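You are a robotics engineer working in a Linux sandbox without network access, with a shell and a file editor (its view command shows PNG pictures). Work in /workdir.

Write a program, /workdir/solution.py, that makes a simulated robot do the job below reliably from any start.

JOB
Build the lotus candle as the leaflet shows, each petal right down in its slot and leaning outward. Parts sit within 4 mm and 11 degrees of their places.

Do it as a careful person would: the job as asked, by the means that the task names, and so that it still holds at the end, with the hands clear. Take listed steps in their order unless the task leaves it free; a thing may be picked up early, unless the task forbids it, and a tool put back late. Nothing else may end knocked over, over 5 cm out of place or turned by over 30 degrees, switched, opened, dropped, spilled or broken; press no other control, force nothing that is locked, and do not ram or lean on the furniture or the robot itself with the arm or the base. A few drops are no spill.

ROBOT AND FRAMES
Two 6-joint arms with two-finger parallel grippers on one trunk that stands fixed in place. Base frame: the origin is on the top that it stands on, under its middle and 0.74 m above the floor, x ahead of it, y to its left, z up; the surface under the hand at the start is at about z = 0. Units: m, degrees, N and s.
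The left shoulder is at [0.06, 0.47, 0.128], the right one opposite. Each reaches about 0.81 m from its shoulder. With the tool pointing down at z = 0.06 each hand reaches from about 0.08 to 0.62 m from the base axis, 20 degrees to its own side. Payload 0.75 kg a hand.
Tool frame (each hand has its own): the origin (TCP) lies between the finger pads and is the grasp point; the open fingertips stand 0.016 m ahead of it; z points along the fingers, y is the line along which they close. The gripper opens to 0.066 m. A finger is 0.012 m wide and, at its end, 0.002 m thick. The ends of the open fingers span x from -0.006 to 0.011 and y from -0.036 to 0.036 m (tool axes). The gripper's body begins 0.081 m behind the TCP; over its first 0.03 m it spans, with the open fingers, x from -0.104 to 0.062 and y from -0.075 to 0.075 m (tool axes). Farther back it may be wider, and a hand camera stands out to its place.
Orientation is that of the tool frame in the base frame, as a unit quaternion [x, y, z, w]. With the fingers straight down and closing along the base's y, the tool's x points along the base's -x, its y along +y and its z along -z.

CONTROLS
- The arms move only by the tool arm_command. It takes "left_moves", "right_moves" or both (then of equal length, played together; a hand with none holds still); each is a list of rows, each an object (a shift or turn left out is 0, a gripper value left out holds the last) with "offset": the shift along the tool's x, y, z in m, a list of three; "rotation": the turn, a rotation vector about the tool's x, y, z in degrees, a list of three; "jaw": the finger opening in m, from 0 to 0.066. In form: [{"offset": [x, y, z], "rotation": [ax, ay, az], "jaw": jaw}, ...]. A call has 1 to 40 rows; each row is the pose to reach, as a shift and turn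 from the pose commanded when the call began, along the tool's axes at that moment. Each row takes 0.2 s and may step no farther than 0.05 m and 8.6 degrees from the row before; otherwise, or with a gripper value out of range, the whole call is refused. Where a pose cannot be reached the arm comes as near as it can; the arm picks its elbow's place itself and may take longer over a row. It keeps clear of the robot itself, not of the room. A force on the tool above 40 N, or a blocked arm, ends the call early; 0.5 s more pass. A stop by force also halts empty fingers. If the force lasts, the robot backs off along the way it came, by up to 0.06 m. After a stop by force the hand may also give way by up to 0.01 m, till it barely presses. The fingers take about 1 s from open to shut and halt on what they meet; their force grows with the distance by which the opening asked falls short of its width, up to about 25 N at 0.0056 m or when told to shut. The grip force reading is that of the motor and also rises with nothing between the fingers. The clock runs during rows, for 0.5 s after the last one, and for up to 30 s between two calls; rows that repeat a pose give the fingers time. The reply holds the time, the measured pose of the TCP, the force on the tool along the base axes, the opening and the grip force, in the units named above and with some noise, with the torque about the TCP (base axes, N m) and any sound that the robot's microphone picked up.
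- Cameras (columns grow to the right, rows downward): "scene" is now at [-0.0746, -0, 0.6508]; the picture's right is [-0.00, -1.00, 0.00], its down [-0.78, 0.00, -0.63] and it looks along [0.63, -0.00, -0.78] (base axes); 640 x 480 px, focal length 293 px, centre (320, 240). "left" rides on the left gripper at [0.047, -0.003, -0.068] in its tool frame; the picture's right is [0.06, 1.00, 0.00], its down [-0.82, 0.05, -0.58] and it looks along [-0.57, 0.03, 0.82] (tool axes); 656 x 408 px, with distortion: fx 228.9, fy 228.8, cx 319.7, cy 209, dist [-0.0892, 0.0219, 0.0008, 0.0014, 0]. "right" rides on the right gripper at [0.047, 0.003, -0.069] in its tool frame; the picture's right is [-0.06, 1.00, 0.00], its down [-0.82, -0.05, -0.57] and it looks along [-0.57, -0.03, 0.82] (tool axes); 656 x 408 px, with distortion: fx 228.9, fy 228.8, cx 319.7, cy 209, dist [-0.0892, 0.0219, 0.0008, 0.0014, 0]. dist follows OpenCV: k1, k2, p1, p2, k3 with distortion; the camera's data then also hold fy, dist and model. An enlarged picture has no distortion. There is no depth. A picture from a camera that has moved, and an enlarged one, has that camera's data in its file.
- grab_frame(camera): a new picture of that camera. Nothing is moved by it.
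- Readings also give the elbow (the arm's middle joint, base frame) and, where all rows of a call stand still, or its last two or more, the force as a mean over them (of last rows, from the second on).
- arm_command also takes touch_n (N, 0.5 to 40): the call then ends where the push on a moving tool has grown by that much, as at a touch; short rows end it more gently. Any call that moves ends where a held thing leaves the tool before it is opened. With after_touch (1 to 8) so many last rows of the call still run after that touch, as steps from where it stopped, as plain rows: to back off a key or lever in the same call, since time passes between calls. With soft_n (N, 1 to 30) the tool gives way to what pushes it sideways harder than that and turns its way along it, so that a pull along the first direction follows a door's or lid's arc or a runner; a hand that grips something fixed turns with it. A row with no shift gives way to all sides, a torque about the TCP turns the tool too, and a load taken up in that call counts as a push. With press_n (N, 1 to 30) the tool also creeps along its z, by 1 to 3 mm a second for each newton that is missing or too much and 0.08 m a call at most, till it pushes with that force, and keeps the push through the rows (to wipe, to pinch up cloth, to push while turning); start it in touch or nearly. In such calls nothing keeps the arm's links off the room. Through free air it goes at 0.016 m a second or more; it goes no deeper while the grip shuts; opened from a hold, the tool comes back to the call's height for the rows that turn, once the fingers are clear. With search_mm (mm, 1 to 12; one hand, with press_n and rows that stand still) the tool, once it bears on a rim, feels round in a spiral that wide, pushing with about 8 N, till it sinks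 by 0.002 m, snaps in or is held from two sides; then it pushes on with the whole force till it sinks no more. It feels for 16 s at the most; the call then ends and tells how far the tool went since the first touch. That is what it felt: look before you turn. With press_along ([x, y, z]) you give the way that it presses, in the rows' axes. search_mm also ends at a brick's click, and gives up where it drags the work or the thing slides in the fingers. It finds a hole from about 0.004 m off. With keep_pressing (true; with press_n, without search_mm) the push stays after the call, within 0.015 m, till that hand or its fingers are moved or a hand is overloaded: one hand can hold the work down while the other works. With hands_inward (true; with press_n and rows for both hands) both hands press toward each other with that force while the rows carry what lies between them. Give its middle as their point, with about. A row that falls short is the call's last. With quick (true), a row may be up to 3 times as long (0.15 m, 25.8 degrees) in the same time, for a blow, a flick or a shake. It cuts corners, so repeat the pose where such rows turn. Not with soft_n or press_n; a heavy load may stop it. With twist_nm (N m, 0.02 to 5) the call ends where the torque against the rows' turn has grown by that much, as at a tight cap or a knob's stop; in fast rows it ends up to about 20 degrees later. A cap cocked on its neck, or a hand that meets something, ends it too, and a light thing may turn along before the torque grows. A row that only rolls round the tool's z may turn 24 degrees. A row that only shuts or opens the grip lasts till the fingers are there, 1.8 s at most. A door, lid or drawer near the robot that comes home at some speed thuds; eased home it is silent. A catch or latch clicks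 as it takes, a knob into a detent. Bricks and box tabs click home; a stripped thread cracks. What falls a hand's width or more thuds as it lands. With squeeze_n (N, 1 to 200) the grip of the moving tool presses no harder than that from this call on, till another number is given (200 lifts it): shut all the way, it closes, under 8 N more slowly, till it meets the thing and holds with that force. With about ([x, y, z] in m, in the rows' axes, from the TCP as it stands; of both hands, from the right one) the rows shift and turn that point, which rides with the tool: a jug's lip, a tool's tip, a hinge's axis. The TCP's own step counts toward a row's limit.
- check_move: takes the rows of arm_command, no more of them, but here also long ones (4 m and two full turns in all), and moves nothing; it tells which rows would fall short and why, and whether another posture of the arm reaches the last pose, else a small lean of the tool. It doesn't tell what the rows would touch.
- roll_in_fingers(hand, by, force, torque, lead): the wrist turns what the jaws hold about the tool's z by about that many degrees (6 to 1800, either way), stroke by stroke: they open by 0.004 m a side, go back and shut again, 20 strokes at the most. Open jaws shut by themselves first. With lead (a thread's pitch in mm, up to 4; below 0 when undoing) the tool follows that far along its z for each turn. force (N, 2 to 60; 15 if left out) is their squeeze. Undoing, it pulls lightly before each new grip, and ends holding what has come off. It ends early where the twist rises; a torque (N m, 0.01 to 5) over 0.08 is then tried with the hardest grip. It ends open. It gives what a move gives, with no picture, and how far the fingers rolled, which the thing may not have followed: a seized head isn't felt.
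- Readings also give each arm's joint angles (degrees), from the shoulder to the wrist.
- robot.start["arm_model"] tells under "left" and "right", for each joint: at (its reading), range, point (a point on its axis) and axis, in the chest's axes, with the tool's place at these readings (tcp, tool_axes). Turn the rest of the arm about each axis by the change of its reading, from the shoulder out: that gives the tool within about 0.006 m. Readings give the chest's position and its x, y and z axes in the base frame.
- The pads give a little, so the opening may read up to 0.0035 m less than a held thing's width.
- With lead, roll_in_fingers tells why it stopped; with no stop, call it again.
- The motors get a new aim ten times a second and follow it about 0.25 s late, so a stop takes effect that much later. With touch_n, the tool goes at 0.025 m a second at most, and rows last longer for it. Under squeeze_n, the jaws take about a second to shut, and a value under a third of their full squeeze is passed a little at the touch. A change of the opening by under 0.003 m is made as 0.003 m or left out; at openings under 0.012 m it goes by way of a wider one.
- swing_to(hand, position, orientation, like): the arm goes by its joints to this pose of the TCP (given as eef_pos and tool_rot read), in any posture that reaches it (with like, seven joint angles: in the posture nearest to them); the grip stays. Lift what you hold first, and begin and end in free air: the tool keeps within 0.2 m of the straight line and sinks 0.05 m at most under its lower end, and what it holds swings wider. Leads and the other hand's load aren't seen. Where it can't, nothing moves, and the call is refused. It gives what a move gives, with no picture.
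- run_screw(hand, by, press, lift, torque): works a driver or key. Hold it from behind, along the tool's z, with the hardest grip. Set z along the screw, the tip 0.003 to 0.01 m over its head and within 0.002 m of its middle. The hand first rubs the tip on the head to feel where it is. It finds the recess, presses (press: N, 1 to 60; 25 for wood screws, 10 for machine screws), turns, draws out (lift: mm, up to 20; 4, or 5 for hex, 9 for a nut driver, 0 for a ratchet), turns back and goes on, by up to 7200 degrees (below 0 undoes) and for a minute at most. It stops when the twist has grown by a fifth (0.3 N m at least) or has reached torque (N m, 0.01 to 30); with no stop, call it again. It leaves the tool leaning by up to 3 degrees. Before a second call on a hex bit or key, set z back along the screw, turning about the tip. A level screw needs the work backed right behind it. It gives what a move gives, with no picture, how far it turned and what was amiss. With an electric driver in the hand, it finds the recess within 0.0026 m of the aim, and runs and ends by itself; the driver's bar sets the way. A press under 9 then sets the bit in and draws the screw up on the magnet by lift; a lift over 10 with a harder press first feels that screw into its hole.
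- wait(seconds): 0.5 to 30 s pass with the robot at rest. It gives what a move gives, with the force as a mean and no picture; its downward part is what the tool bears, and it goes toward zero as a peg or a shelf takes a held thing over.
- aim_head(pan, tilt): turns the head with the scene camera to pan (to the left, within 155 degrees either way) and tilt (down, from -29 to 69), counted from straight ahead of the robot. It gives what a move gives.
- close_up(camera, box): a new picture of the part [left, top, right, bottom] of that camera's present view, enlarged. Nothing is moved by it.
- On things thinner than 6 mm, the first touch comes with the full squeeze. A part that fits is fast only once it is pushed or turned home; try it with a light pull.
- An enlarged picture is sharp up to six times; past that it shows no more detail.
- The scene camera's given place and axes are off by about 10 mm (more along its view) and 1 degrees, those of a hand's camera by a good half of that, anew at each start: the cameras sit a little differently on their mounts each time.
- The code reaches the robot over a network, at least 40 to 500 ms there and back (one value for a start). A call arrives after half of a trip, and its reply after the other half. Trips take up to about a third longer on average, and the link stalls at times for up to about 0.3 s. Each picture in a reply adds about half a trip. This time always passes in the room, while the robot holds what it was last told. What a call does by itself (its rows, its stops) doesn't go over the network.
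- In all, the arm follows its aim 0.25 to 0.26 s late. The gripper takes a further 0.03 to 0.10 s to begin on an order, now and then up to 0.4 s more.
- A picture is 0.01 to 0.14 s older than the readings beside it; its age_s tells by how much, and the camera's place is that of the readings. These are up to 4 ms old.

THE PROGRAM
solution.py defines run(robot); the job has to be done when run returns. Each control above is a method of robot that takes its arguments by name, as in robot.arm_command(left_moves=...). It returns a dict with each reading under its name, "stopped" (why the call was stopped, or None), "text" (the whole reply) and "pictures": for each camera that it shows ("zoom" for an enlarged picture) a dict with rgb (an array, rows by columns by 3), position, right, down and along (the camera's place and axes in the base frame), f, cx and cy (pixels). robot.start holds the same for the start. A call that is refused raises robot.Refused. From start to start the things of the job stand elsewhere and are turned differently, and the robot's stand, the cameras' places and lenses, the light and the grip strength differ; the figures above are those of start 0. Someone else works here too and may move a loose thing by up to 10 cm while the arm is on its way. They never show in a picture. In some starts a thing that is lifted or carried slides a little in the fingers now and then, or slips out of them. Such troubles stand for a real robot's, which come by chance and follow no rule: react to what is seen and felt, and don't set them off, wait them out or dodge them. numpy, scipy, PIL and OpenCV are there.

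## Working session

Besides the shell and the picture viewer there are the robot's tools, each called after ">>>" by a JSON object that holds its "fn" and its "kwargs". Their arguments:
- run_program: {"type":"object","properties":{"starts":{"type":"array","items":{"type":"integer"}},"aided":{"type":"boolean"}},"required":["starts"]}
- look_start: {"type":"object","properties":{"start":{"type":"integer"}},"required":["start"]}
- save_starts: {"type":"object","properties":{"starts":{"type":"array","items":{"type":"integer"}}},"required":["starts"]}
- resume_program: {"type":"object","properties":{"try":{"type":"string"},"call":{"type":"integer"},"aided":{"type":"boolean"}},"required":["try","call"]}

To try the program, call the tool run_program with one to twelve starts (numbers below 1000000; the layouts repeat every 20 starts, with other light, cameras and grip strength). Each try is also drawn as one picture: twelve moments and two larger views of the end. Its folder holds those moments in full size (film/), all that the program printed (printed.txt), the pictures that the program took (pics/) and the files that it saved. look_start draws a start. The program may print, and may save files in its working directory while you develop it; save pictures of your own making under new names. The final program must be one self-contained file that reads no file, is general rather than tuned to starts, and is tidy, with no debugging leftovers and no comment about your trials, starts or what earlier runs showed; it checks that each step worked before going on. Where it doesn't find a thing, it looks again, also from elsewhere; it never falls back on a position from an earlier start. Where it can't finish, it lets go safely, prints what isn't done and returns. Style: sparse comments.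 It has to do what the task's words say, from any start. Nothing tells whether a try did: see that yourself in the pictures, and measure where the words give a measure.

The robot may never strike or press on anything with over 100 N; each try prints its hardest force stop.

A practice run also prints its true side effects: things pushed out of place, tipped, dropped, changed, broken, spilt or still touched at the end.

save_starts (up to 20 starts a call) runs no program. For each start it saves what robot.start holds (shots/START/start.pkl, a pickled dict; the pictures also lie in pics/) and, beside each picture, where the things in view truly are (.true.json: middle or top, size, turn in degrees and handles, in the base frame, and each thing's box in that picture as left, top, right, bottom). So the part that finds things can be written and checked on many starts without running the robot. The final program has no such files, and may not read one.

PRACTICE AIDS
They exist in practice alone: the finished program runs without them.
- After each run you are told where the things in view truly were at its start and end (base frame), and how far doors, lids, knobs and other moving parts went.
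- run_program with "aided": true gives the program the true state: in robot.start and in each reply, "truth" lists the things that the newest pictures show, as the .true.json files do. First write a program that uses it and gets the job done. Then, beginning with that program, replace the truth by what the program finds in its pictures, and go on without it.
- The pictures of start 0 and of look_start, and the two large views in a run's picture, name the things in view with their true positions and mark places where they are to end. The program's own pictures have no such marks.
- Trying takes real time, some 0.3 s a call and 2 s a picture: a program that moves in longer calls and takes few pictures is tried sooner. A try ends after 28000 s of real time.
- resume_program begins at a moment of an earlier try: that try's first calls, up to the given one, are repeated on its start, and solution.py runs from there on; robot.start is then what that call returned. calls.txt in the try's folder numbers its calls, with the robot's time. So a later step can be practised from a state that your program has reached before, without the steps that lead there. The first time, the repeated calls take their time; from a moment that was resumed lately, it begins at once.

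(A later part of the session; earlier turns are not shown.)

>>> {"fn": "run_program", "kwargs": {"starts": [26,27,28,31,32,34,35,38]}}

```text
start 26: the program ran to its end; ended at 1889 s after 822 calls; force stops 0; side effects: none; picture: runs/024_start26/film.png
truly, at the start (base frame, m): lotus base middle [0.347, 0.004, 0.026], turned -92.0 degrees; lotus petal middle [0.232, 0.36, 0.035], turned -109.0 degrees; lotus petal middle [0.209, 0.294, 0.035], turned -109.0 degrees; lotus petal middle [0.187, 0.228, 0.035], turned -109.0 degrees; lotus petal middle [0.298, 0.338, 0.035], turned -109.0 degrees; lotus petal middle [0.275, 0.272, 0.035], turned -109.0 degrees; lotus petal middle [0.253, 0.205, 0.035], turned -109.0 degrees; lotus petal middle [0.466, 0.361, 0.002], turned 115.0 degrees; lotus petal middle [0.325, 0.199, 0.035], turned -109.0 degrees; lotus petal middle [0.272, -0.198, 0.039], turned -100.0 degrees; lotus petal middle [0.233, -0.262, 0.021], turned -92.0 degrees; lotus petal middle [0.248, -0.336, 0.039], turned -100.0 degrees; lotus petal middle [0.341, -0.211, 0.039], turned -100.0 degrees; lotus petal middle [0.329, -0.279, 0.039], turned -100.0 degrees; lotus petal middle [0.317, -0.348, 0.039], turned -100.0 degrees; lotus petal middle [0.405, -0.213, 0.038], turned -100.0 degrees
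truly, at the end (base frame, m): lotus base middle [0.347, 0.004, 0.026], turned -92.0 degrees; lotus petal middle [0.263, -0.029, 0.04], turned 111.0 degrees; lotus petal middle [0.378, -0.08, 0.04], turned -159.0 degrees; lotus petal middle [0.43, 0.035, 0.04], turned -69.0 degrees; lotus petal middle [0.265, 0.04, 0.04], turned 66.0 degrees; lotus petal middle [0.384, 0.085, 0.04], turned -24.0 degrees; lotus petal middle [0.31, -0.078, 0.04], turned 156.0 degrees; lotus petal middle [0.428, -0.034, 0.04], turned -114.0 degrees; lotus petal middle [0.315, 0.087, 0.04], turned 21.0 degrees; lotus petal middle [0.375, -0.049, 0.057], turned -152.0 degrees; lotus petal middle [0.407, 0.002, 0.057], turned -92.0 degrees; lotus petal middle [0.315, -0.047, 0.057], turned 148.0 degrees; lotus petal middle [0.287, 0.006, 0.057], turned 88.0 degrees; lotus petal middle [0.318, 0.056, 0.057], turned 28.0 degrees; lotus petal middle [0.379, 0.054, 0.057], turned -32.0 degrees; lotus petal middle [0.324, 0.028, 0.069], turned 43.0 degrees
DROP blue 5 [269.  99. 166.] from base 124
Trouble: dropped
DROP pink 10 [ 244. -336.  155.] from base 355
Trouble: dropped
DROP white 14 [ 425. -191.  174.] from base 209
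Trouble: dropped
Not seated: white petal 1, candle 1
time 1888 calls 822 seated 17

start 27: the program ran to its end; ended at 1940 s after 897 calls; force stops 0; side effects: none; picture: runs/024_start27/film.png
truly, at the start (base frame, m): lotus base middle [0.297, -0.04, 0.026], turned -90.0 degrees; lotus petal middle [0.111, 0.271, 0.035], turned -75.0 degrees; lotus petal middle [0.129, 0.204, 0.035], turned -75.0 degrees; lotus petal middle [0.148, 0.136, 0.035], turned -75.0 degrees; lotus petal middle [0.178, 0.29, 0.035], turned -75.0 degrees; lotus petal middle [0.197, 0.222, 0.035], turned -75.0 degrees; lotus petal middle [0.215, 0.155, 0.035], turned -75.0 degrees; lotus petal middle [0.535, 0.241, 0.002], turned -72.0 degrees; lotus petal middle [0.278, 0.19, 0.035], turned -75.0 degrees; lotus petal middle [0.164, -0.236, 0.002], turned -152.0 degrees; lotus petal middle [0.232, -0.337, 0.039], turned -83.0 degrees; lotus petal middle [0.241, -0.406, 0.039], turned -83.0 degrees; lotus petal middle [0.293, -0.259, 0.039], turned -83.0 degrees; lotus petal middle [0.302, -0.328, 0.039], turned -83.0 degrees; lotus petal middle [0.31, -0.398, 0.039], turned -83.0 degrees; lotus petal middle [0.355, -0.242, 0.038], turned -83.0 degrees
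truly, at the end (base frame, m): lotus base middle [0.297, -0.04, 0.026], turned -90.0 degrees; lotus petal middle [0.331, -0.123, 0.04], turned -157.0 degrees; lotus petal middle [0.262, 0.042, 0.04], turned 23.0 degrees; lotus petal middle [0.214, -0.006, 0.04], turned 68.0 degrees; lotus petal middle [0.33, 0.043, 0.04], turned -22.0 degrees; lotus petal middle [0.214, -0.075, 0.04], turned 113.0 degrees; lotus petal middle [0.379, -0.075, 0.04], turned -112.0 degrees; lotus petal middle [0.262, -0.123, 0.04], turned 158.0 degrees; lotus petal middle [0.379, -0.006, 0.04], turned -67.0 degrees; lotus petal middle [0.267, -0.092, 0.057], turned 150.0 degrees; lotus petal middle [0.326, 0.012, 0.057], turned -30.0 degrees; lotus petal middle [0.357, -0.04, 0.057], turned -90.0 degrees; lotus petal middle [0.237, -0.041, 0.057], turned 90.0 degrees; lotus petal middle [0.327, -0.092, 0.057], turned -150.0 degrees; lotus petal middle [0.266, 0.011, 0.057], turned 30.0 degrees; lotus petal middle [0.273, -0.017, 0.069], turned 45.0 degrees
DROP blue 5 [220.  -3. 156.] from base 88
Trouble: dropped
DROP pink 11 [271.  13. 157.] from base 58
Trouble: dropped
DROP white 16 [342. -96. 155.] from base 72
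Trouble: dropped
Trouble: no white petal where one was seen
Trouble: no white petal where one was seen
Trouble: no white petal where one was seen
Trouble: no white petal where one was seen
Trouble: no white petal where one was seen
Trouble: no white petal where one was seen
Trouble: no white petal where one was seen
Trouble: no white petal where one was seen
Trouble: no white petal where one was seen
Trouble: no white petal where one was seen
Trouble: no white petal where one was seen
Trouble: no white petal where one was seen
Trouble: no white petal where one was seen
Giving up: no white petal where one was seen
Not seated: white petal 4, candle 1
time 1940 calls 897 seated 17

start 28: the program ran to its end; ended at 2440 s after 1488 calls; force stops 0; side effects: none; picture: runs/024_start28/film.png
truly, at the start (base frame, m): lotus base middle [0.287, 0.015, 0.026], turned -89.0 degrees; lotus petal middle [0.241, 0.356, 0.035], turned -83.0 degrees; lotus petal middle [0.249, 0.286, 0.035], turned -83.0 degrees; lotus petal middle [0.257, 0.217, 0.035], turned -83.0 degrees; lotus petal middle [0.305, 0.399, 0.019], turned -132.0 degrees; lotus petal middle [0.319, 0.294, 0.035], turned -83.0 degrees; lotus petal middle [0.327, 0.225, 0.035], turned -83.0 degrees; lotus petal middle [0.476, 0.278, 0.002], turned -174.0 degrees; lotus petal middle [0.394, 0.25, 0.035], turned -83.0 degrees; lotus petal middle [0.232, -0.194, 0.039], turned -106.0 degrees; lotus petal middle [0.214, -0.261, 0.039], turned -106.0 degrees; lotus petal middle [0.195, -0.329, 0.039], turned -106.0 degrees; lotus petal middle [0.3, -0.213, 0.039], turned -106.0 degrees; lotus petal middle [0.281, -0.28, 0.039], turned -106.0 degrees; lotus petal middle [0.262, -0.348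, 0.039], turned -106.0 degrees; lotus petal middle [0.363, -0.221, 0.038], turned -106.0 degrees
truly, at the end (base frame, m): lotus base middle [0.287, 0.015, 0.026], turned -89.0 degrees; lotus petal middle [0.323, -0.067, 0.04], turned -156.0 degrees; lotus petal middle [0.369, 0.051, 0.04], turned -66.0 degrees; lotus petal middle [0.251, 0.097, 0.04], turned 24.0 degrees; lotus petal middle [0.254, -0.068, 0.04], turned 159.0 degrees; lotus petal middle [0.205, -0.02, 0.04], turned 114.0 degrees; lotus petal middle [0.204, 0.048, 0.04], turned 69.0 degrees; lotus petal middle [0.37, -0.018, 0.04], turned -111.0 degrees; lotus petal middle [0.32, 0.098, 0.04], turned -21.0 degrees; lotus petal middle [0.259, -0.038, 0.057], turned 151.0 degrees; lotus petal middle [0.317, 0.067, 0.057], turned -29.0 degrees; lotus petal middle [0.227, 0.014, 0.057], turned 91.0 degrees; lotus petal middle [0.318, -0.037, 0.057], turned -149.0 degrees; lotus petal middle [0.257, 0.067, 0.057], turned 31.0 degrees; lotus petal middle [0.347, 0.016, 0.057], turned -89.0 degrees; lotus petal middle [0.1, 0.108, 0.003], turned -30.0 degrees
DROP blue 6 [253. -67. 153.] from base 86
Trouble: dropped
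DROP pink 9 [313. -34. 155.] from base 56
Trouble: dropped
DROP white 14 [260.  32. 154.] from base 31
Trouble: dropped
Not seated: white petal 3, candle 1
time 2440 calls 1488 seated 17

start 31: the program ran to its end; ended at 2752 s after 1427 calls; force stops 0; side effects: none; picture: runs/024_start31/film.png
truly, at the start (base frame, m): lotus base middle [0.355, -0.092, 0.026], turned -92.0 degrees; lotus petal middle [0.24, 0.255, 0.002], turned 140.0 degrees; lotus petal middle [0.302, 0.145, 0.035], turned -89.0 degrees; lotus petal middle [0.304, 0.075, 0.035], turned -89.0 degrees; lotus petal middle [0.333, 0.319, 0.002], turned -107.0 degrees; lotus petal middle [0.372, 0.147, 0.035], turned -89.0 degrees; lotus petal middle [0.374, 0.077, 0.035], turned -89.0 degrees; lotus petal middle [0.461, 0.226, 0.019], turned 69.0 degrees; lotus petal middle [0.443, 0.096, 0.035], turned -89.0 degrees; lotus petal middle [0.294, -0.307, 0.039], turned -96.0 degrees; lotus petal middle [0.286, -0.376, 0.039], turned -96.0 degrees; lotus petal middle [0.278, -0.446, 0.039], turned -96.0 degrees; lotus petal middle [0.363, -0.314, 0.039], turned -96.0 degrees; lotus petal middle [0.356, -0.384, 0.039], turned -96.0 degrees; lotus petal middle [0.348, -0.454, 0.039], turned -96.0 degrees; lotus petal middle [0.427, -0.313, 0.038], turned -96.0 degrees
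truly, at the end (base frame, m): lotus base middle [0.355, -0.092, 0.026], turned -92.0 degrees; lotus petal middle [0.271, -0.124, 0.04], turned 110.0 degrees; lotus petal middle [0.439, -0.062, 0.04], turned -70.0 degrees; lotus petal middle [0.386, -0.176, 0.04], turned -160.0 degrees; lotus petal middle [0.274, -0.055, 0.04], turned 65.0 degrees; lotus petal middle [0.393, -0.011, 0.04], turned -25.0 degrees; lotus petal middle [0.317, -0.174, 0.04], turned 155.0 degrees; lotus petal middle [0.436, -0.13, 0.04], turned -115.0 degrees; lotus petal middle [0.324, -0.009, 0.04], turned 20.0 degrees; lotus petal middle [0.387, -0.042, 0.057], turned -32.0 degrees; lotus petal middle [0.415, -0.095, 0.057], turned -92.0 degrees; lotus petal middle [0.383, -0.145, 0.057], turned -152.0 degrees; lotus petal middle [0.327, -0.039, 0.057], turned 28.0 degrees; lotus petal middle [0.323, -0.143, 0.057], turned 148.0 degrees; lotus petal middle [0.145, 0.0, 0.003], turned -90.0 degrees; lotus petal middle [0.379, -0.07, 0.069], turned -47.0 degrees
DROP blue 3 [368.  73. 161.] from base 168
Trouble: dropped
DROP pink 11 [ 279. -378.  156.] from base 293
Trouble: dropped
DROP white 14 [ 408. -240.  153.] from base 157
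Trouble: dropped
Not seated: white petal 4, candle 1
time 2751 calls 1427 seated 17

start 32: the program ran to its end; ended at 2096 s after 866 calls; force stops 0; side effects: none; picture: runs/024_start32/film.png
truly, at the start (base frame, m): lotus base middle [0.29, -0.061, 0.026], turned -95.0 degrees; lotus petal middle [0.212, 0.267, 0.035], turned -87.0 degrees; lotus petal middle [0.216, 0.197, 0.035], turned -87.0 degrees; lotus petal middle [0.22, 0.127, 0.035], turned -87.0 degrees; lotus petal middle [0.311, 0.387, 0.002], turned -70.0 degrees; lotus petal middle [0.286, 0.201, 0.035], turned -87.0 degrees; lotus petal middle [0.29, 0.131, 0.035], turned -87.0 degrees; lotus petal middle [0.387, 0.382, 0.002], turned -84.0 degrees; lotus petal middle [0.413, 0.109, 0.002], turned -179.0 degrees; lotus petal middle [0.06, -0.201, 0.002], turned 93.0 degrees; lotus petal middle [0.241, -0.311, 0.039], turned -87.0 degrees; lotus petal middle [0.245, -0.381, 0.039], turned -87.0 degrees; lotus petal middle [0.307, -0.237, 0.039], turned -87.0 degrees; lotus petal middle [0.311, -0.307, 0.039], turned -87.0 degrees; lotus petal middle [0.315, -0.377, 0.039], turned -87.0 degrees; lotus petal middle [0.369, -0.225, 0.038], turned -87.0 degrees
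truly, at the end (base frame, m): lotus base middle [0.29, -0.061, 0.026], turned -95.0 degrees; lotus petal middle [0.204, -0.088, 0.04], turned 107.0 degrees; lotus petal middle [0.263, 0.024, 0.04], turned 17.0 degrees; lotus petal middle [0.21, -0.02, 0.04], turned 62.0 degrees; lotus petal middle [0.248, -0.14, 0.04], turned 152.0 degrees; lotus petal middle [0.375, -0.035, 0.04], turned -73.0 degrees; lotus petal middle [0.331, 0.018, 0.04], turned -28.0 degrees; lotus petal middle [0.316, -0.147, 0.04], turned -163.0 degrees; lotus petal middle [0.369, -0.103, 0.04], turned -118.0 degrees; lotus petal middle [0.255, -0.11, 0.057], turned 145.0 degrees; lotus petal middle [0.349, -0.067, 0.057], turned -95.0 degrees; lotus petal middle [0.265, -0.007, 0.057], turned 25.0 degrees; lotus petal middle [0.23, -0.055, 0.057], turned 85.0 degrees; lotus petal middle [0.324, -0.013, 0.057], turned -35.0 degrees; lotus petal middle [0.315, -0.116, 0.057], turned -155.0 degrees; lotus petal middle [0.269, -0.036, 0.069], turned 39.0 degrees
DROP blue 4 [287. 113. 156.] from base 175
Trouble: dropped
The blue petal is not as expected; looking again.
DROP pink 11 [ 292. -338.  176.] from base 276
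Trouble: dropped
Trouble: stopped in row 21 (right hand): the held thing left the tool; the commanded pose is now the measured one
DROP white 16 [ 385. -268.  161.] from base 225
Trouble: dropped
Trouble: no white petal where one was seen
Trouble: no white petal where one was seen
The white petal is not as expected; looking again.
The white petal is not as expected; looking again.
The white petal is not as expected; looking again.
Trouble: no white petal where one was seen
The white petal is not as expected; looking again.
The white petal is not as expected; looking again.
Trouble: no white petal where one was seen
Trouble: no white petal where one was seen
Trouble: no white petal where one was seen
Trouble: no white petal where one was seen
Trouble: no white petal where one was seen
Trouble: no white petal where one was seen
Trouble: no white petal where one was seen
The white petal is not as expected; looking again.
Trouble: no white petal where one was seen
Trouble: no white petal where one was seen
Giving up: no white petal where one was seen
Not seated: white petal 4, candle 1
time 2096 calls 866 seated 17

start 34: the program ran to its end; ended at 560 s after 290 calls; force stops 0; side effects: none; picture: runs/024_start34/film.png
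truly, at the start (base frame, m): lotus base middle [0.356, 0.019, 0.026], turned -86.0 degrees; lotus petal middle [0.276, 0.33, 0.035], turned -90.0 degrees; lotus petal middle [0.276, 0.26, 0.035], turned -90.0 degrees; lotus petal middle [0.276, 0.19, 0.035], turned -90.0 degrees; lotus petal middle [0.373, 0.395, 0.002], turned -115.0 degrees; lotus petal middle [0.346, 0.26, 0.035], turned -90.0 degrees; lotus petal middle [0.346, 0.19, 0.035], turned -90.0 degrees; lotus petal middle [0.564, 0.315, 0.002], turned -56.0 degrees; lotus petal middle [0.416, 0.207, 0.035], turned -90.0 degrees; lotus petal middle [0.2, -0.189, 0.039], turned -93.0 degrees; lotus petal middle [0.196, -0.258, 0.039], turned -93.0 degrees; lotus petal middle [0.192, -0.328, 0.039], turned -93.0 degrees; lotus petal middle [0.27, -0.192, 0.039], turned -93.0 degrees; lotus petal middle [0.266, -0.262, 0.039], turned -93.0 degrees; lotus petal middle [0.262, -0.332, 0.039], turned -93.0 degrees; lotus petal middle [0.334, -0.187, 0.038], turned -93.0 degrees
truly, at the end (base frame, m): lotus base middle [0.356, 0.019, 0.026], turned -86.0 degrees; lotus petal middle [0.276, -0.021, 0.04], turned 117.0 degrees; lotus petal middle [0.316, 0.099, 0.04], turned 27.0 degrees; lotus petal middle [0.258, 0.055, 0.011], turned 125.0 degrees; lotus petal middle [0.396, -0.061, 0.04], turned -153.0 degrees; lotus petal middle [0.384, 0.104, 0.04], turned -18.0 degrees; lotus petal middle [0.271, 0.047, 0.04], turned 72.0 degrees; lotus petal middle [0.441, -0.009, 0.04], turned -108.0 degrees; lotus petal middle [0.436, 0.059, 0.04], turned -63.0 degrees; lotus petal middle [0.2, -0.189, 0.039], turned -93.0 degrees; lotus petal middle [0.196, -0.258, 0.039], turned -93.0 degrees; lotus petal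 middle [0.192, -0.328, 0.039], turned -93.0 degrees; lotus petal middle [0.27, -0.192, 0.039], turned -93.0 degrees; lotus petal middle [0.266, -0.262, 0.039], turned -93.0 degrees; lotus petal middle [0.262, -0.332, 0.039], turned -93.0 degrees; lotus petal middle [0.334, -0.187, 0.038], turned -93.0 degrees
DROP blue 5 [273.  77. 158.] from base 98
Trouble: dropped
Not seated: blue petal 6, pink petal 2, pink petal 4, pink petal 6, pink petal 1, pink petal 3, pink petal 5, white petal 1, white petal 2, white petal 3, white petal 4, candle 1
time 560 calls 290 seated 7

start 35: the program ran to its end; ended at 1289 s after 655 calls; force stops 0; side effects: none; picture: runs/024_start35/film.png
truly, at the start (base frame, m): lotus base middle [0.29, -0.05, 0.026], turned -98.0 degrees; lotus petal middle [0.179, 0.286, 0.017], turned -80.0 degrees; lotus petal middle [0.226, 0.21, 0.035], turned -90.0 degrees; lotus petal middle [0.226, 0.14, 0.035], turned -90.0 degrees; lotus petal middle [0.281, 0.383, 0.002], turned -20.0 degrees; lotus petal middle [0.296, 0.21, 0.035], turned -90.0 degrees; lotus petal middle [0.296, 0.14, 0.035], turned -90.0 degrees; lotus petal middle [0.477, 0.284, 0.002], turned -104.0 degrees; lotus petal middle [0.366, 0.157, 0.035], turned -90.0 degrees; lotus petal middle [0.177, -0.288, 0.002], turned -168.0 degrees; lotus petal middle [0.23, -0.348, 0.039], turned -91.0 degrees; lotus petal middle [0.071, -0.237, 0.002], turned 27.0 degrees; lotus petal middle [0.301, -0.279, 0.039], turned -91.0 degrees; lotus petal middle [0.3, -0.349, 0.039], turned -91.0 degrees; lotus petal middle [0.299, -0.419, 0.039], turned -91.0 degrees; lotus petal middle [0.364, -0.271, 0.038], turned -91.0 degrees
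truly, at the end (base frame, m): lotus base middle [0.29, -0.05, 0.026], turned -98.0 degrees; lotus petal middle [0.213, -0.004, 0.04], turned 59.0 degrees; lotus petal middle [0.244, -0.127, 0.04], turned 149.0 degrees; lotus petal middle [0.267, 0.037, 0.04], turned 14.0 degrees; lotus petal middle [0.312, -0.136, 0.04], turned -166.0 degrees; lotus petal middle [0.336, 0.027, 0.04], turned -31.0 degrees; lotus petal middle [0.203, -0.072, 0.04], turned 104.0 degrees; lotus petal middle [0.367, -0.095, 0.04], turned -121.0 degrees; lotus petal middle [0.377, -0.028, 0.04], turned -76.0 degrees; lotus petal middle [0.327, -0.002, 0.057], turned -38.0 degrees; lotus petal middle [0.357, 0.001, 0.048], turned -57.0 degrees; lotus petal middle [0.349, -0.058, 0.057], turned -98.0 degrees; lotus petal middle [0.253, -0.097, 0.057], turned 142.0 degrees; lotus petal middle [0.231, -0.041, 0.057], turned 82.0 degrees; lotus petal middle [0.312, -0.106, 0.057], turned -158.0 degrees; lotus petal middle [0.364, -0.271, 0.038], turned -91.0 degrees
Trouble: the blue petal sticks in its rack
Trouble: the blue petal does not go into its slot
DROP blue 4 [233.  47. 168.] from base 115
Trouble: dropped
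The blue petal is not as expected; looking again.
DROP pink 8 [333. -16. 163.] from base 48
Trouble: dropped
Trouble: the pink petal does not go into its slot
Not seated: pink petal 3, white petal 1, white petal 2, white petal 3, white petal 4, candle 1
time 1288 calls 655 seated 13

start 38: the program ran to its end; ended at 1532 s after 662 calls; force stops 0; side effects: none; picture: runs/024_start38/film.png
truly, at the start (base frame, m): lotus base middle [0.34, -0.114, 0.026], turned -97.0 degrees; lotus petal middle [0.165, 0.225, 0.017], turned -76.0 degrees; lotus petal middle [0.242, 0.184, 0.035], turned -61.0 degrees; lotus petal middle [0.277, 0.123, 0.035], turned -61.0 degrees; lotus petal middle [0.266, 0.329, 0.016], turned 165.0 degrees; lotus petal middle [0.303, 0.218, 0.035], turned -61.0 degrees; lotus petal middle [0.338, 0.157, 0.035], turned -61.0 degrees; lotus petal middle [0.548, 0.183, 0.002], turned -173.0 degrees; lotus petal middle [0.39, 0.207, 0.035], turned -61.0 degrees; lotus petal middle [0.253, -0.336, 0.039], turned -92.0 degrees; lotus petal middle [0.25, -0.406, 0.039], turned -92.0 degrees; lotus petal middle [0.247, -0.476, 0.039], turned -92.0 degrees; lotus petal middle [0.323, -0.339, 0.039], turned -92.0 degrees; lotus petal middle [0.32, -0.409, 0.039], turned -92.0 degrees; lotus petal middle [0.277, -0.549, 0.002], turned -177.0 degrees; lotus petal middle [0.386, -0.333, 0.038], turned -92.0 degrees
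truly, at the end (base frame, m): lotus base middle [0.341, -0.114, 0.026], turned -97.0 degrees; lotus petal middle [0.296, -0.192, 0.04], turned 150.0 degrees; lotus petal middle [0.254, -0.138, 0.04], turned 105.0 degrees; lotus petal middle [0.364, -0.2, 0.04], turned -165.0 degrees; lotus petal middle [0.385, -0.036, 0.04], turned -30.0 degrees; lotus petal middle [0.317, -0.028, 0.04], turned 15.0 degrees; lotus petal middle [0.418, -0.159, 0.04], turned -120.0 degrees; lotus petal middle [0.427, -0.09, 0.04], turned -75.0 degrees; lotus petal middle [0.263, -0.069, 0.04], turned 60.0 degrees; lotus petal middle [0.377, -0.066, 0.057], turned -37.0 degrees; lotus petal middle [0.281, -0.106, 0.057], turned 83.0 degrees; lotus petal middle [0.364, -0.169, 0.057], turned -157.0 degrees; lotus petal middle [0.304, -0.162, 0.057], turned 143.0 degrees; lotus petal middle [0.4, -0.121, 0.057], turned -97.0 degrees; lotus petal middle [0.413, -0.201, 0.017], turned 40.0 degrees; lotus petal middle [0.386, -0.333, 0.038], turned -92.0 degrees
DROP blue 3 [375. 105. 157.] from base 223
Trouble: dropped
The blue petal is not as expected; looking again.
DROP pink 10 [ 358. -161.  155.] from base 50
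Trouble: dropped
Not seated: pink petal 3, white petal 1, white petal 2, white petal 3, white petal 4, candle 1
time 1532 calls 662 seated 13
```

```bash
cd /workdir && wc -l src/*.py && cat build.sh && ls runs | tail -20
```

```text
   200 src/arm.py
   116 src/base.py
    54 src/calib.py
    93 src/dev.py
   249 src/eyes.py
   212 src/find.py
   104 src/geo.py
   483 src/job.py
    68 src/kin.py
   353 src/plan.py
   171 src/room.py
    91 src/route.py
   181 src/shape.py
   208 src/view.py
    29 src/x1.py
  2612 total
#!/bin/bash
# ./build.sh [dev [extra]]
cd /workdir/src && cat geo.py kin.py view.py base.py shape.py room.py find.py arm.py calib.py plan.py route.py eyes.py job.py ${1:+dev.py} ${2:+$2.py} > ../solution.py && cd .. && python -c "import ast;ast.parse(open('solution.py').read())" && wc -l solution.py
023_start20
023_start21
023_start22
023_start23
023_start24
023_start25
023_start29
023_start30
023_start33
023_start36
023_start37
023_start39
024_start26
024_start27
024_start28
024_start31
024_start32
024_start34
024_start35
024_start38
```

```bash
cd /workdir && cat src/job.py
```

```text
# ---------------------------------------------------------------- the job

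STEPS = [[("blue", i) for i in (0, 2, 4, 6)], [("blue", i) for i in (1, 3, 5, 7)],
         [("pink", i) for i in (1, 3, 5)], [("pink", i) for i in (0, 2, 4)],
         [("white", i) for i in range(4)], [("wax", 0)]]
CLOSE = [4, 3, 2, 1, 0.6, 0.4]


class Job:
    def __init__(self, robot):
        self.link = Link(robot)
        self.arms = [Arm(self.link, side) for side in ("left", "right")]
        self.room = Room([arm.kin.shoulder * [1, 1, 0] for arm in self.arms])
        self.eyes = Eyes(self.link, self.room)
        self.held = None
        self.busy = None
        self.surveyed = None
        self.followed = False
        self.searches = 0

    # ---- moving about

    def router(self, arm, share=1.0):
        held = self.held if self.held and self.held.arm is arm else None
        points = [HAND_POINTS, finger_points(arm.opening), finger_points(arm.opening if held else JAW_OPEN - 0.012)]
        if held:
            points.append(apply(inv(held.grip.pose), held.part.shape.cloud))
        margin = 32 * MM if self.room.clutter else 15 * MM
        return Router(arm, self.room.heights(held and held.part), np.vstack(points), share * margin)

    def travel(self, arm, goal, jaw=None, descend=True):
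        """Crosses over to above the goal and, unless told not to, goes down to it."""
        if self.busy not in (None, arm):
            self.park()
        self.busy = arm
        way = next(filter(None, (self.router(arm, share).way(goal) for share in (1.0, 0.6, 0.2))), None)
        if way is None:
            raise Trouble(f"no free way for the {arm.side} arm")
        arm.follow((way[:1], 0.7), *[([q], 1.0) for q in way[1:]], *[([goal], 0.6)] * descend, jaw=jaw)

    def park(self):
        if self.busy:
            self.travel(self.busy, PARK)
            self.busy.swing(PARK)
            self.busy = None

    def reach(self, arm, tool):
        q = arm.solve(tool, 0.3 * DEG)
        if q is None:
            raise Trouble(f"out of the {arm.side} arm's reach")
        return q

    # ---- getting ready

    def calibrate(self):
        """Learns how the arms and cameras truly sit; tells whether the base stayed put meanwhile."""
        room, eyes = self.room, self.eyes
        scene, seen = eyes.sight_base()
        eyes.anchor(scene, seen, levelled(seen))
        room.leaflet = find_leaflet(scene, room.base)
        calibration, before = Calibration(self.arms, room.base), room.base
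        for arm in self.arms:
            options = self.router(arm, 1.1).viewpoints(room.base[:3, 3] + [0, 0, 0.04], (0.165, 0.2, 0.24), 55 * DEG)
            postures = most_different([q for q, _ in options], 14)
            for q in sorted(postures[:8], key=lambda q: q[5]) + postures[8:]:
                if calibration.count(arm) < 8 and self.router(arm, 0.6).way(q):
                    self.travel(arm, q)
                    self.sight_for(calibration, arm)
            self.park()
        scene, seen = eyes.sight_base()
        seen = max((seen @ rz(angle) for angle in (0, math.pi)), key=lambda T: T[:2, 0] @ before[:2, 0])
        stayed = norm(seen[:2, 3] - before[:2, 3]) < 2.5 * MM and abs(wrap(heading(seen) - heading(before))) < DEG
        if not stayed or min(map(calibration.count, self.arms)) < 5 or np.median(calibration.misfits()) > 4:
            return False
        eyes.anchor(scene, seen, calibration.base)
        room.leaflet = find_leaflet(scene, room.base)
        return True

    def sight_for(self, calibration, arm):
        known, model = calibration.count(arm), self.eyes.model
        view = self.eyes.hand(arm, calibration.base[:3, 3] + [0, 0, 0.03], 0.125 if known < 3 else 0.1)
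        if not known:
            view.cast = rough_cast(view.rgb)
        fit = fit_base(model, view, calibration.base, *(((-8, -4, 0, 4, 8), 35) if known < 3 else ((-2, 0, 2), 12)))
        if fit.score > 0.5:
            arm.cast = (arm.cast * known + model.colour_cast(view, fit.pose)) / (known + 1)
            calibration.add(arm, view, fit)

    # ---- looking at loose parts

    def outlooks(self, point, distances, without):
        """An arm that can look at the point, and its postures with a free line of sight."""
        heights = self.room.heights(without)
        for arm in sorted(self.arms, key=lambda arm: norm(point - arm.kin.shoulder) - 0.15 * (arm is self.busy)):
            for far in distances:
                options = self.router(arm).viewpoints(point, [far], 48 * DEG)
                free = [(q, ray) for q, ray in options
                        if heights.clearance(point - np.outer(np.linspace(0.02, far, 40), ray)) > 0]
                if len(free) > 3:
                    return arm, free
        return None, []

    def examine(self, part):
        """Finds from two sides how a loose part lies."""
        room, point = self.room, part.middle
        arm, options = self.outlooks(point, (0.15, 0.19, 0.24, 0.3), part)
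        missed = self.eyes.missed(part)
        options = options[missed % 3::3] if missed and len(options) > 8 else options
        views, rays = [], []
        for _ in range(2 if options else 0):
            def awkward(option):
                apart = min([math.acos(min(1.0, option[1] @ ray)) for ray in rays], default=0.0)
                wanted = abs(apart - 45 * DEG) if rays else abs(math.acos(-option[1][2]) - (15 + 10 * missed) * DEG)
                return wanted + 0.12 * np.abs(option[0] - arm.q).max()

            q, ray = min(options, key=awkward)
            self.travel(arm, q, jaw=JAW_OPEN)
            views.append(self.eyes.hand(arm, point, 0.06))
            rays.append(ray)
        room.parts.remove(part)
        found = views and self.eyes.identify(views, part.shape, point)
        if not found:
            self.eyes.phantoms.append(part)
            raise Trouble(f"no {NAMES[part.shape.kind]} where one was seen")
        found.failures = part.failures
        self.eyes.adopt(found)

    def search(self, shape):
        """Looks over the table with the hands for parts that the head camera does not see."""
        room, centre = self.room, self.room.base[:3, 3] + [0, 0, 0.05]
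        grid = [np.array([x, y, 0.03]) for x in (0.12, 0.3, 0.48) for y in (-0.5, -0.3, -0.1, 0.1, 0.3, 0.5)]
        edges = [] if room.leaflet is None else apply(room.leaflet, [[0.06, 0.25, 0.02], [0.06, -0.25, 0.02]])
        for point in [centre, *edges, *sorted(grid, key=lambda p: (p[1] < 0, norm(p - centre)))]:
            arm, options = self.outlooks(point, (0.22, 0.28), None)
            if options:
                q, _ = min(options, key=lambda option: option[1][2] + 0.03 * np.abs(option[0] - arm.q).max())
                self.travel(arm, q, jaw=JAW_OPEN)
                found = Finder(self.eyes.hand(arm, point, 0.15), shape, room, room.parts).parts()
                fresh = [part for part, score in found if score > 0.4 and all(
                    norm(part.middle - other.middle) > 0.02 for other in room.parts if other.shape is shape)]
                if fresh:
                    room.parts.append(fresh[0])
                    return True
        return False

    # ---- picking up

    def fetch(self, hop):
        arm, part, grip, room = hop.arm, hop.part, hop.grip, self.room
        part.pose = hop.source
        tool = part.pose @ grip.pose
        postures = [self.reach(arm, T) for T in (tool @ shift(z=-STANDOFF), tool)]
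        if min(leeway(arm, q, grip.opening) for q in postures) < DOUBT:
            self.travel(arm, postures[0], jaw=grip.opening, descend=False)
            if arm.would_fall_short(postures):
                room.vain.append(tool)
                return
        part.failures += 1
        self.travel(arm, postures[0], jaw=grip.opening)
        fit = self.last_look(arm, part)
        if fit.score < max(0.75 - 0.05 * part.failures, 0.5):
            part.racked = part.examined = False
            print(f"The {NAMES[part.shape.kind]} is not as expected; looking again.")
            return
        slip = apply(fit.pose, part.shape.middle) - part.middle
        if norm(slip[:2]) > (6 if part.racked else 3.5) * MM or gap(part.pose, fit.pose)[1] > 8 * DEG:
            part.pose, part.examined = room.settled(part, fit.pose), True
            return
        planned, tool = tool, fit.pose @ grip.pose
        try:
            self.grasp(hop, fit.pose, tool)
        except Trouble:
            room.vain.append(planned)
            part.racked = part.examined = False
            raise
        if part.racked:
            self.unrack()
        else:
            aside = room.out_from_under(apply(fit.pose, part.shape.cloud))
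            if aside.any():
                arm.glide(moved(arm.pose, aside + [0, 0, 3 * MM]), 0.15)
            arm.glide(moved(arm.pose, [0, 0, 22 * MM]), 0.2)
            self.see_held()

    def unrack(self):
        """Draws the gripped petal upright out of its rack, which a canted tab would take along."""
        arm, part, start = self.held.arm, self.held.part, self.held.arm.pose
        tab = self.held.source @ shift(z=6 * MM)
        upright = shift(*tab[:3, 3]) @ rz(heading(tab)) @ inv(tab) @ start
        loosened = arm.line(moved(upright, [0, 0, MM]))
        part.racked = False
        arm.follow((loosened, 0.15), (arm.line(moved(upright, [0, 0, 23 * MM]), loosened[-1]), 0.2))
        if foot_hidden(part.shape, self.see_held(), part.pose):
            arm.glide(start, 0.15)
            part.pose = self.held.source
            self.let_go()
            raise Trouble(f"the {NAMES[part.shape.kind]} sticks in its rack")

    def last_look(self, arm, part):
        prior = Prior(part.pose, [5, 5, 2], [1.5, 1.5, 6], shift(*part.middle))
        return self.eyes.fit_part(self.eyes.hand(arm, part.middle, 0.042), part, prior, [6, 5] + CLOSE, part.racked)

    def grasp(self, hop, source, tool):
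        arm, part = hop.arm, hop.part
        near = arm.line(tool @ shift(z=-22 * MM))
        arm.follow((near, 0.4), (arm.line(tool, near[-1]), 0.2))
        arm.settle(tool, (1.5 if part.racked else 0.8) * MM)
        if gap(arm.pose, tool)[0] < 5 * MM:
            self.held = Hop(hop.cost, arm, part, source, hop.grip.at(inv(source) @ arm.pose), hop.goal)
            arm.set_jaw(0.0, squeeze_n=200)
            if -7 * MM < arm.opening - hop.grip.width < 3 * MM:
                return
            self.held = None
            arm.set_jaw(hop.grip.opening)
        arm.glide(arm.pose @ shift(z=-STANDOFF), 0.3)
        raise Trouble(f"the grip missed the {NAMES[part.shape.kind]}")

    def see_held(self, wide=True, sunk=False):
        """Finds how the part lies in the fingers, and returns the view."""
        arm, part, grip = self.held.arm, self.held.part, self.held.grip
        if arm.opening < 5 * MM:
            raise Trouble(f"the {NAMES[part.shape.kind]} has left the fingers")
        part.pose = arm.pose @ inv(grip.pose)
        view = self.eyes.hand(arm, apply(part.pose, part.shape.middle * 0.45), 0.046, holding=grip.width > 20 * MM)
        pivot = arm.pose @ shift(*apply(inv(grip.pose), grip.contacts.mean(0)))
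        best = None
        for angle in (0, 18, -18, 36, -36, 60, -60, 90, -90):
            guess = pivot @ ry(angle * DEG) @ inv(pivot) @ part.pose
            wide = wide or best is not None
            prior = Prior(guess, 3, [6, 14 if wide else 5, 6], pivot)
            fit = self.eyes.fit_part(view, part, prior, [6] * wide + CLOSE, sunk)
            best = fit if best is None or fit.score > best.score + 0.05 else best
            if best.score > 0.58:
                break
        if best.score > 0.4:
            part.pose = best.pose
            self.held.grip = grip.at(inv(best.pose) @ arm.pose)
        return view

    def push(self, part, arm, tool, offset):
        """Pushes a part that no grip fits into the open."""
        self.room.vain.append(tool)
        postures = [self.reach(arm, T) for T in (tool @ shift(z=-STANDOFF), tool, moved(tool, offset))]
        self.travel(arm, postures[0], jaw=FORK, descend=False)
        if arm.would_fall_short(postures):
            return
        self.travel(arm, postures[0])
        fit = self.last_look(arm, part)
        if fit.score > 0.55:
            tool = moved(tool, apply(fit.pose, part.shape.middle) - part.middle)
        part.examined, self.surveyed = False, None
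        arm.glide(tool, 0.2)
        arm.settle(tool, MM)
        arm.glide(moved(tool, offset), 0.12, learn=False)
        arm.glide(moved(tool, offset - 6 * MM * unit(offset)), 0.2)
        arm.glide(moved(arm.pose, [0, 0, STANDOFF]), 0.3)

    def make_room(self, part):
        """Frees a part that no grip fits, by pushing it or taking a neighbour away; tells whether it could."""
        planner = Planner(self.room, self.arms, lenient=True)
        part.failures += 1
        push = planner.push(part)
        if push and part.failures % 4:
            self.push(part, *push)
            return True
        others = [other for other in self.room.parts if other is not part and not other.slot]
        for other in sorted(others, key=lambda other: norm(other.middle - part.middle)):
            if norm(other.middle - part.middle) < 0.11:
                hop = planner.detour(other, self.room.free_slots(other.shape.kind)[:1])
                if hop:
                    self.fetch(hop)
                    return True
        return bool(push)

    # ---- putting down

    def deliver(self, slots):
        arm, part, grip = self.held.arm, self.held.part, self.held.grip
        planner = Planner(self.room, self.arms, lenient=True)
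        slots = [slot for slot in slots if slot[0] == part.shape.kind]
        wanted = [self.held.goal] if self.held.goal in slots else slots
        options = [(*planner.seating(arm, grip, slot, part), slot) for slot in slots]
        cost, turned, slot = min(options, key=lambda option: option[0] + DETOUR * (option[2] not in wanted),
                                 default=(NEVER, None, None))
        if cost < NEVER and (slot in wanted or self.held.goal is None) and self.held.tries < 2:
            return self.seat(slot, turned)
        for planner in (Planner(self.room, self.arms), planner):
            pose = planner.laying(arm, part, grip, wanted or self.room.free_slots(part.shape.kind)[:1])[1]
            if pose is not None:
                return self.lay(pose)
        if cost < NEVER:
            return self.seat(slot, turned)
        self.set_down()

    def seat(self, slot, turned):
        arm, part, room = self.held.arm, self.held.part, self.room
        depth = part.shape.depth

        def tool_at(height, base, nudge=0.0):
            return room.seat(slot, base) @ shift(0, nudge, depth + height) @ turned @ self.held.grip.pose

        self.travel(arm, self.reach(arm, tool_at(HOVER, room.base)), descend=False)
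        planned = self.held.grip
        self.see_held()
        if gap(planned.pose, self.held.grip.pose)[1] > 6 * DEG or gap(planned.pose, self.held.grip.pose)[0] > 5 * MM:
            return
        followed, self.followed = self.followed, False
        if not self.eyes.base_in_place(arm) and not followed:
            return self.follow_base()
        self.held.tries += 1
        hover = self.reach(arm, tool_at(HOVER, room.base))
        arm.follow(([hover], 0.5), (arm.line(tool_at(5 * MM, room.base), hover), 0.25))
        for nudge in (0, 0, 0.9 * MM, -0.9 * MM):
            base = self.line_up(partial(tool_at, nudge=nudge))
            arm.glide(tool_at(-depth - 1.5 * MM, base, nudge), 0.08, learn=False)
            self.see_held(wide=False, sunk=True)
            if room.sits(part.pose, room.seat(slot, base), 1.5 * MM):
                break
            arm.glide(moved(arm.pose, [0, 0, max(room.seat(slot, base)[2, 3] + depth + 6 * MM - part.pose[2, 3], MM)]), 0.15)
        else:
            arm.glide(moved(arm.pose, [0, 0, HOVER - 6 * MM]), 0.2)
            self.held.goal = None
            raise Trouble(f"the {NAMES[slot[0]]} does not go into its slot")
        self.let_go()
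        part.examined = True
        prior = Prior(part.pose, 2, 4)
        fit = self.eyes.fit_part(self.eyes.hand(arm, part.middle, 0.042), part, prior, CLOSE[1:], sunk=True)
        part.pose = room.base @ inv(base) @ fit.pose
        if fit.score > 0.4 and room.sits(part.pose, room.seat(slot), 2 * MM):
            part.slot, part.failures = slot, 0
            print(f"The {NAMES[slot[0]]} is seated ({len(room.seated)} of {sum(NEEDED.values())}).")
        else:
            part.examined = False

    def line_up(self, tool_at):
        """Brings the part's foot right over the slot; returns the base as the hand sees it."""
        arm, part, base = self.held.arm, self.held.part, self.room.base
        for _ in range(4):
            fit = self.eyes.fit_slots(self.see_held(wide=False))
            if fit.count > 15 and fit.score < 0.25:
                raise Trouble("the slot is not in sight")
            if fit.count > 15 and fit.score > 0.4:
                base = fit.pose
            goal = tool_at(3 * MM, base)
            miss = apply(goal @ inv(self.held.grip.pose), np.zeros(3)) - part.pose[:3, 3]
            if norm(miss[:2]) < 0.55 * MM and gap(goal, arm.pose)[1] < 2 * DEG:
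                break
            arm.glide(goal, 0.2)
            arm.settle(goal, 0.5 * MM, (1, 1, 0.2))
            if norm(miss[:2]) < 2 * MM and norm((arm.pose - goal)[:2, 3]) < 0.5 * MM:
                break
        return base

    def follow_base(self):
        print("The base is not where it was; looking for it.")
        arm = self.held.arm
        aside = shift(0.27, 0.8 * arm.kin.shoulder[1], 0.17) @ DOWN
        self.travel(arm, self.reach(arm, aside))
        self.eyes.track_base(self.eyes.scene())
        self.followed = True

    def let_go(self):
        arm, opening = self.held.arm, self.held.grip.opening
        self.held = None
        arm.set_jaw(opening)
        back = arm.pose @ shift(z=-STANDOFF)
        arm.glide(back if arm.allows(arm.kin.inverse(back, arm.q), 0.0) else arm.pose @ shift(z=-STANDOFF / 2), 0.3)

    def lay(self, pose):
        arm, part, planned = self.held.arm, self.held.part, self.held.grip
        self.travel(arm, self.reach(arm, moved(pose, [0, 0, STANDOFF]) @ planned.pose))
        self.see_held()
        if gap(planned.pose, self.held.grip.pose)[1] > 6 * DEG:
            return
        tool = pose @ planned.pose
        lowest = apply(tool @ inv(self.held.grip.pose), part.shape.corners)[..., 2].min()
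        arm.glide(moved(tool, [0, 0, max(0.0, 0.3 * MM - lowest)]), 0.2)
        self.let_go()
        rested = part.shape.resting(rz(math.atan2(-pose[0, 1], pose[1, 1])) @ ry(part.shape.rest))
        part.pose = moved(rested, apply(pose, part.shape.middle) * [1, 1, 0])
        part.examined = gap(part.pose, pose)[1] < 20 * DEG

    def set_down(self):
        """Lowers whatever is held onto a free spot, as it hangs."""
        arm, part, grip = self.held.arm, self.held.part, self.held.grip
        planner = Planner(self.room, self.arms, lenient=True)
        points = np.vstack([apply(inv(grip.pose), part.shape.cloud), finger_points(grip.opening)])
        for spot, yaw in itertools.product(planner.free_spots(part), range(0, 360, 30)):
            tool = shift(*spot) @ rz(yaw * DEG) @ DOWN
            tool = moved(tool, [0, 0, MM - apply(tool, points)[:, 2].min()])
            if planner.strain(arm, tool, grip, STANDOFF, part) < NEVER:
                self.travel(arm, self.reach(arm, moved(tool, [0, 0, STANDOFF])))
                arm.glide(tool, 0.2)
                self.let_go()
                part.pose, part.examined = moved(part.shape.resting(ry(part.shape.rest)), spot), False
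                return
        raise Trouble("no free spot on the table")

    # ---- the whole

    def open_slots(self):
        """The free slots of the present step, and those of later steps with the same kind of part."""
        steps = [free for step in STEPS for free in [[slot for slot in step if slot not in self.room.seated]] if free]
        slots = steps[0] if steps else []
        return slots, [slot for step in steps[1:] for slot in step if slot[0] == slots[0][0]]

    def advance(self):
        """Takes the next step; tells whether anything is left to try."""
        slots, later = self.open_slots()
        kind = slots[0][0] if slots else "done"
        if self.held:
            self.deliver(slots)
            return True
        if self.surveyed != kind:
            self.park()
            self.eyes.survey()
            self.surveyed = kind
            return True
        if not slots:
            return False
        parts = [part for part in self.room.parts if part.shape.kind == kind and not part.slot]
        unsure = [part for part in parts if not (part.racked or part.examined)]
        if unsure:
            self.examine(min(unsure, key=lambda part: norm(part.middle - (self.busy or self.arms[0]).pose[:3, 3])))
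            return True
        hop = Planner(self.room, self.arms).next_hop(slots, later)
        hop = hop or Planner(self.room, self.arms, lenient=True).next_hop(slots, later)
        if hop:
            self.fetch(hop)
            return True
        self.searches += 1
        if self.searches > 14:
            return False
        return any(self.make_room(part) for part in parts) or self.search(SHAPES[kind])

    def recover(self):
        """Backs off upward after a stop and makes sure of what the hand holds."""
        arm = self.busy
        if arm:
            router = self.router(arm)
            height = min(apply(arm.pose, router.points)[:, 2].min() + 0.04, CRUISE)
            arm.follow(([router.lifted(arm.q, height)], 0.3), learn=False)
            arm.swing(arm.q)
        if self.held and self.held.arm.opening < 5 * MM:
            self.room.parts.remove(self.held.part)
            self.held = None

    def build(self):
        for arm in self.arms:
            arm.swing(PARK)
        if not any(self.calibrate() for _ in range(3)):
            raise Trouble("the arms could not be calibrated")
        troubles, shaken = 0, False
        for _ in range(200):
            try:
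                if shaken:
                    self.recover()
                    shaken = False
                if not self.advance():
                    return
            except (Trouble, self.link.robot.Refused) as trouble:
                print(f"Trouble: {trouble}")
                troubles, shaken, self.surveyed = troubles + 1, True, None
                if troubles > 15:
                    raise

    def finish(self):
        if self.held:
            self.set_down()
        self.park()


def run(robot):
    job = Job(robot)
    for stage in (job.build, job.finish):
        try:
            stage()
        except (Trouble, robot.Refused) as trouble:
            print(f"Giving up: {trouble}")
    missing = [f"{NAMES[kind]} {index + 1}" for step in STEPS for kind, index in step if (kind, index) not in job.room.seated]
    print("Not seated: " + ", ".join(missing) if missing else "The lotus candle is built.")
```

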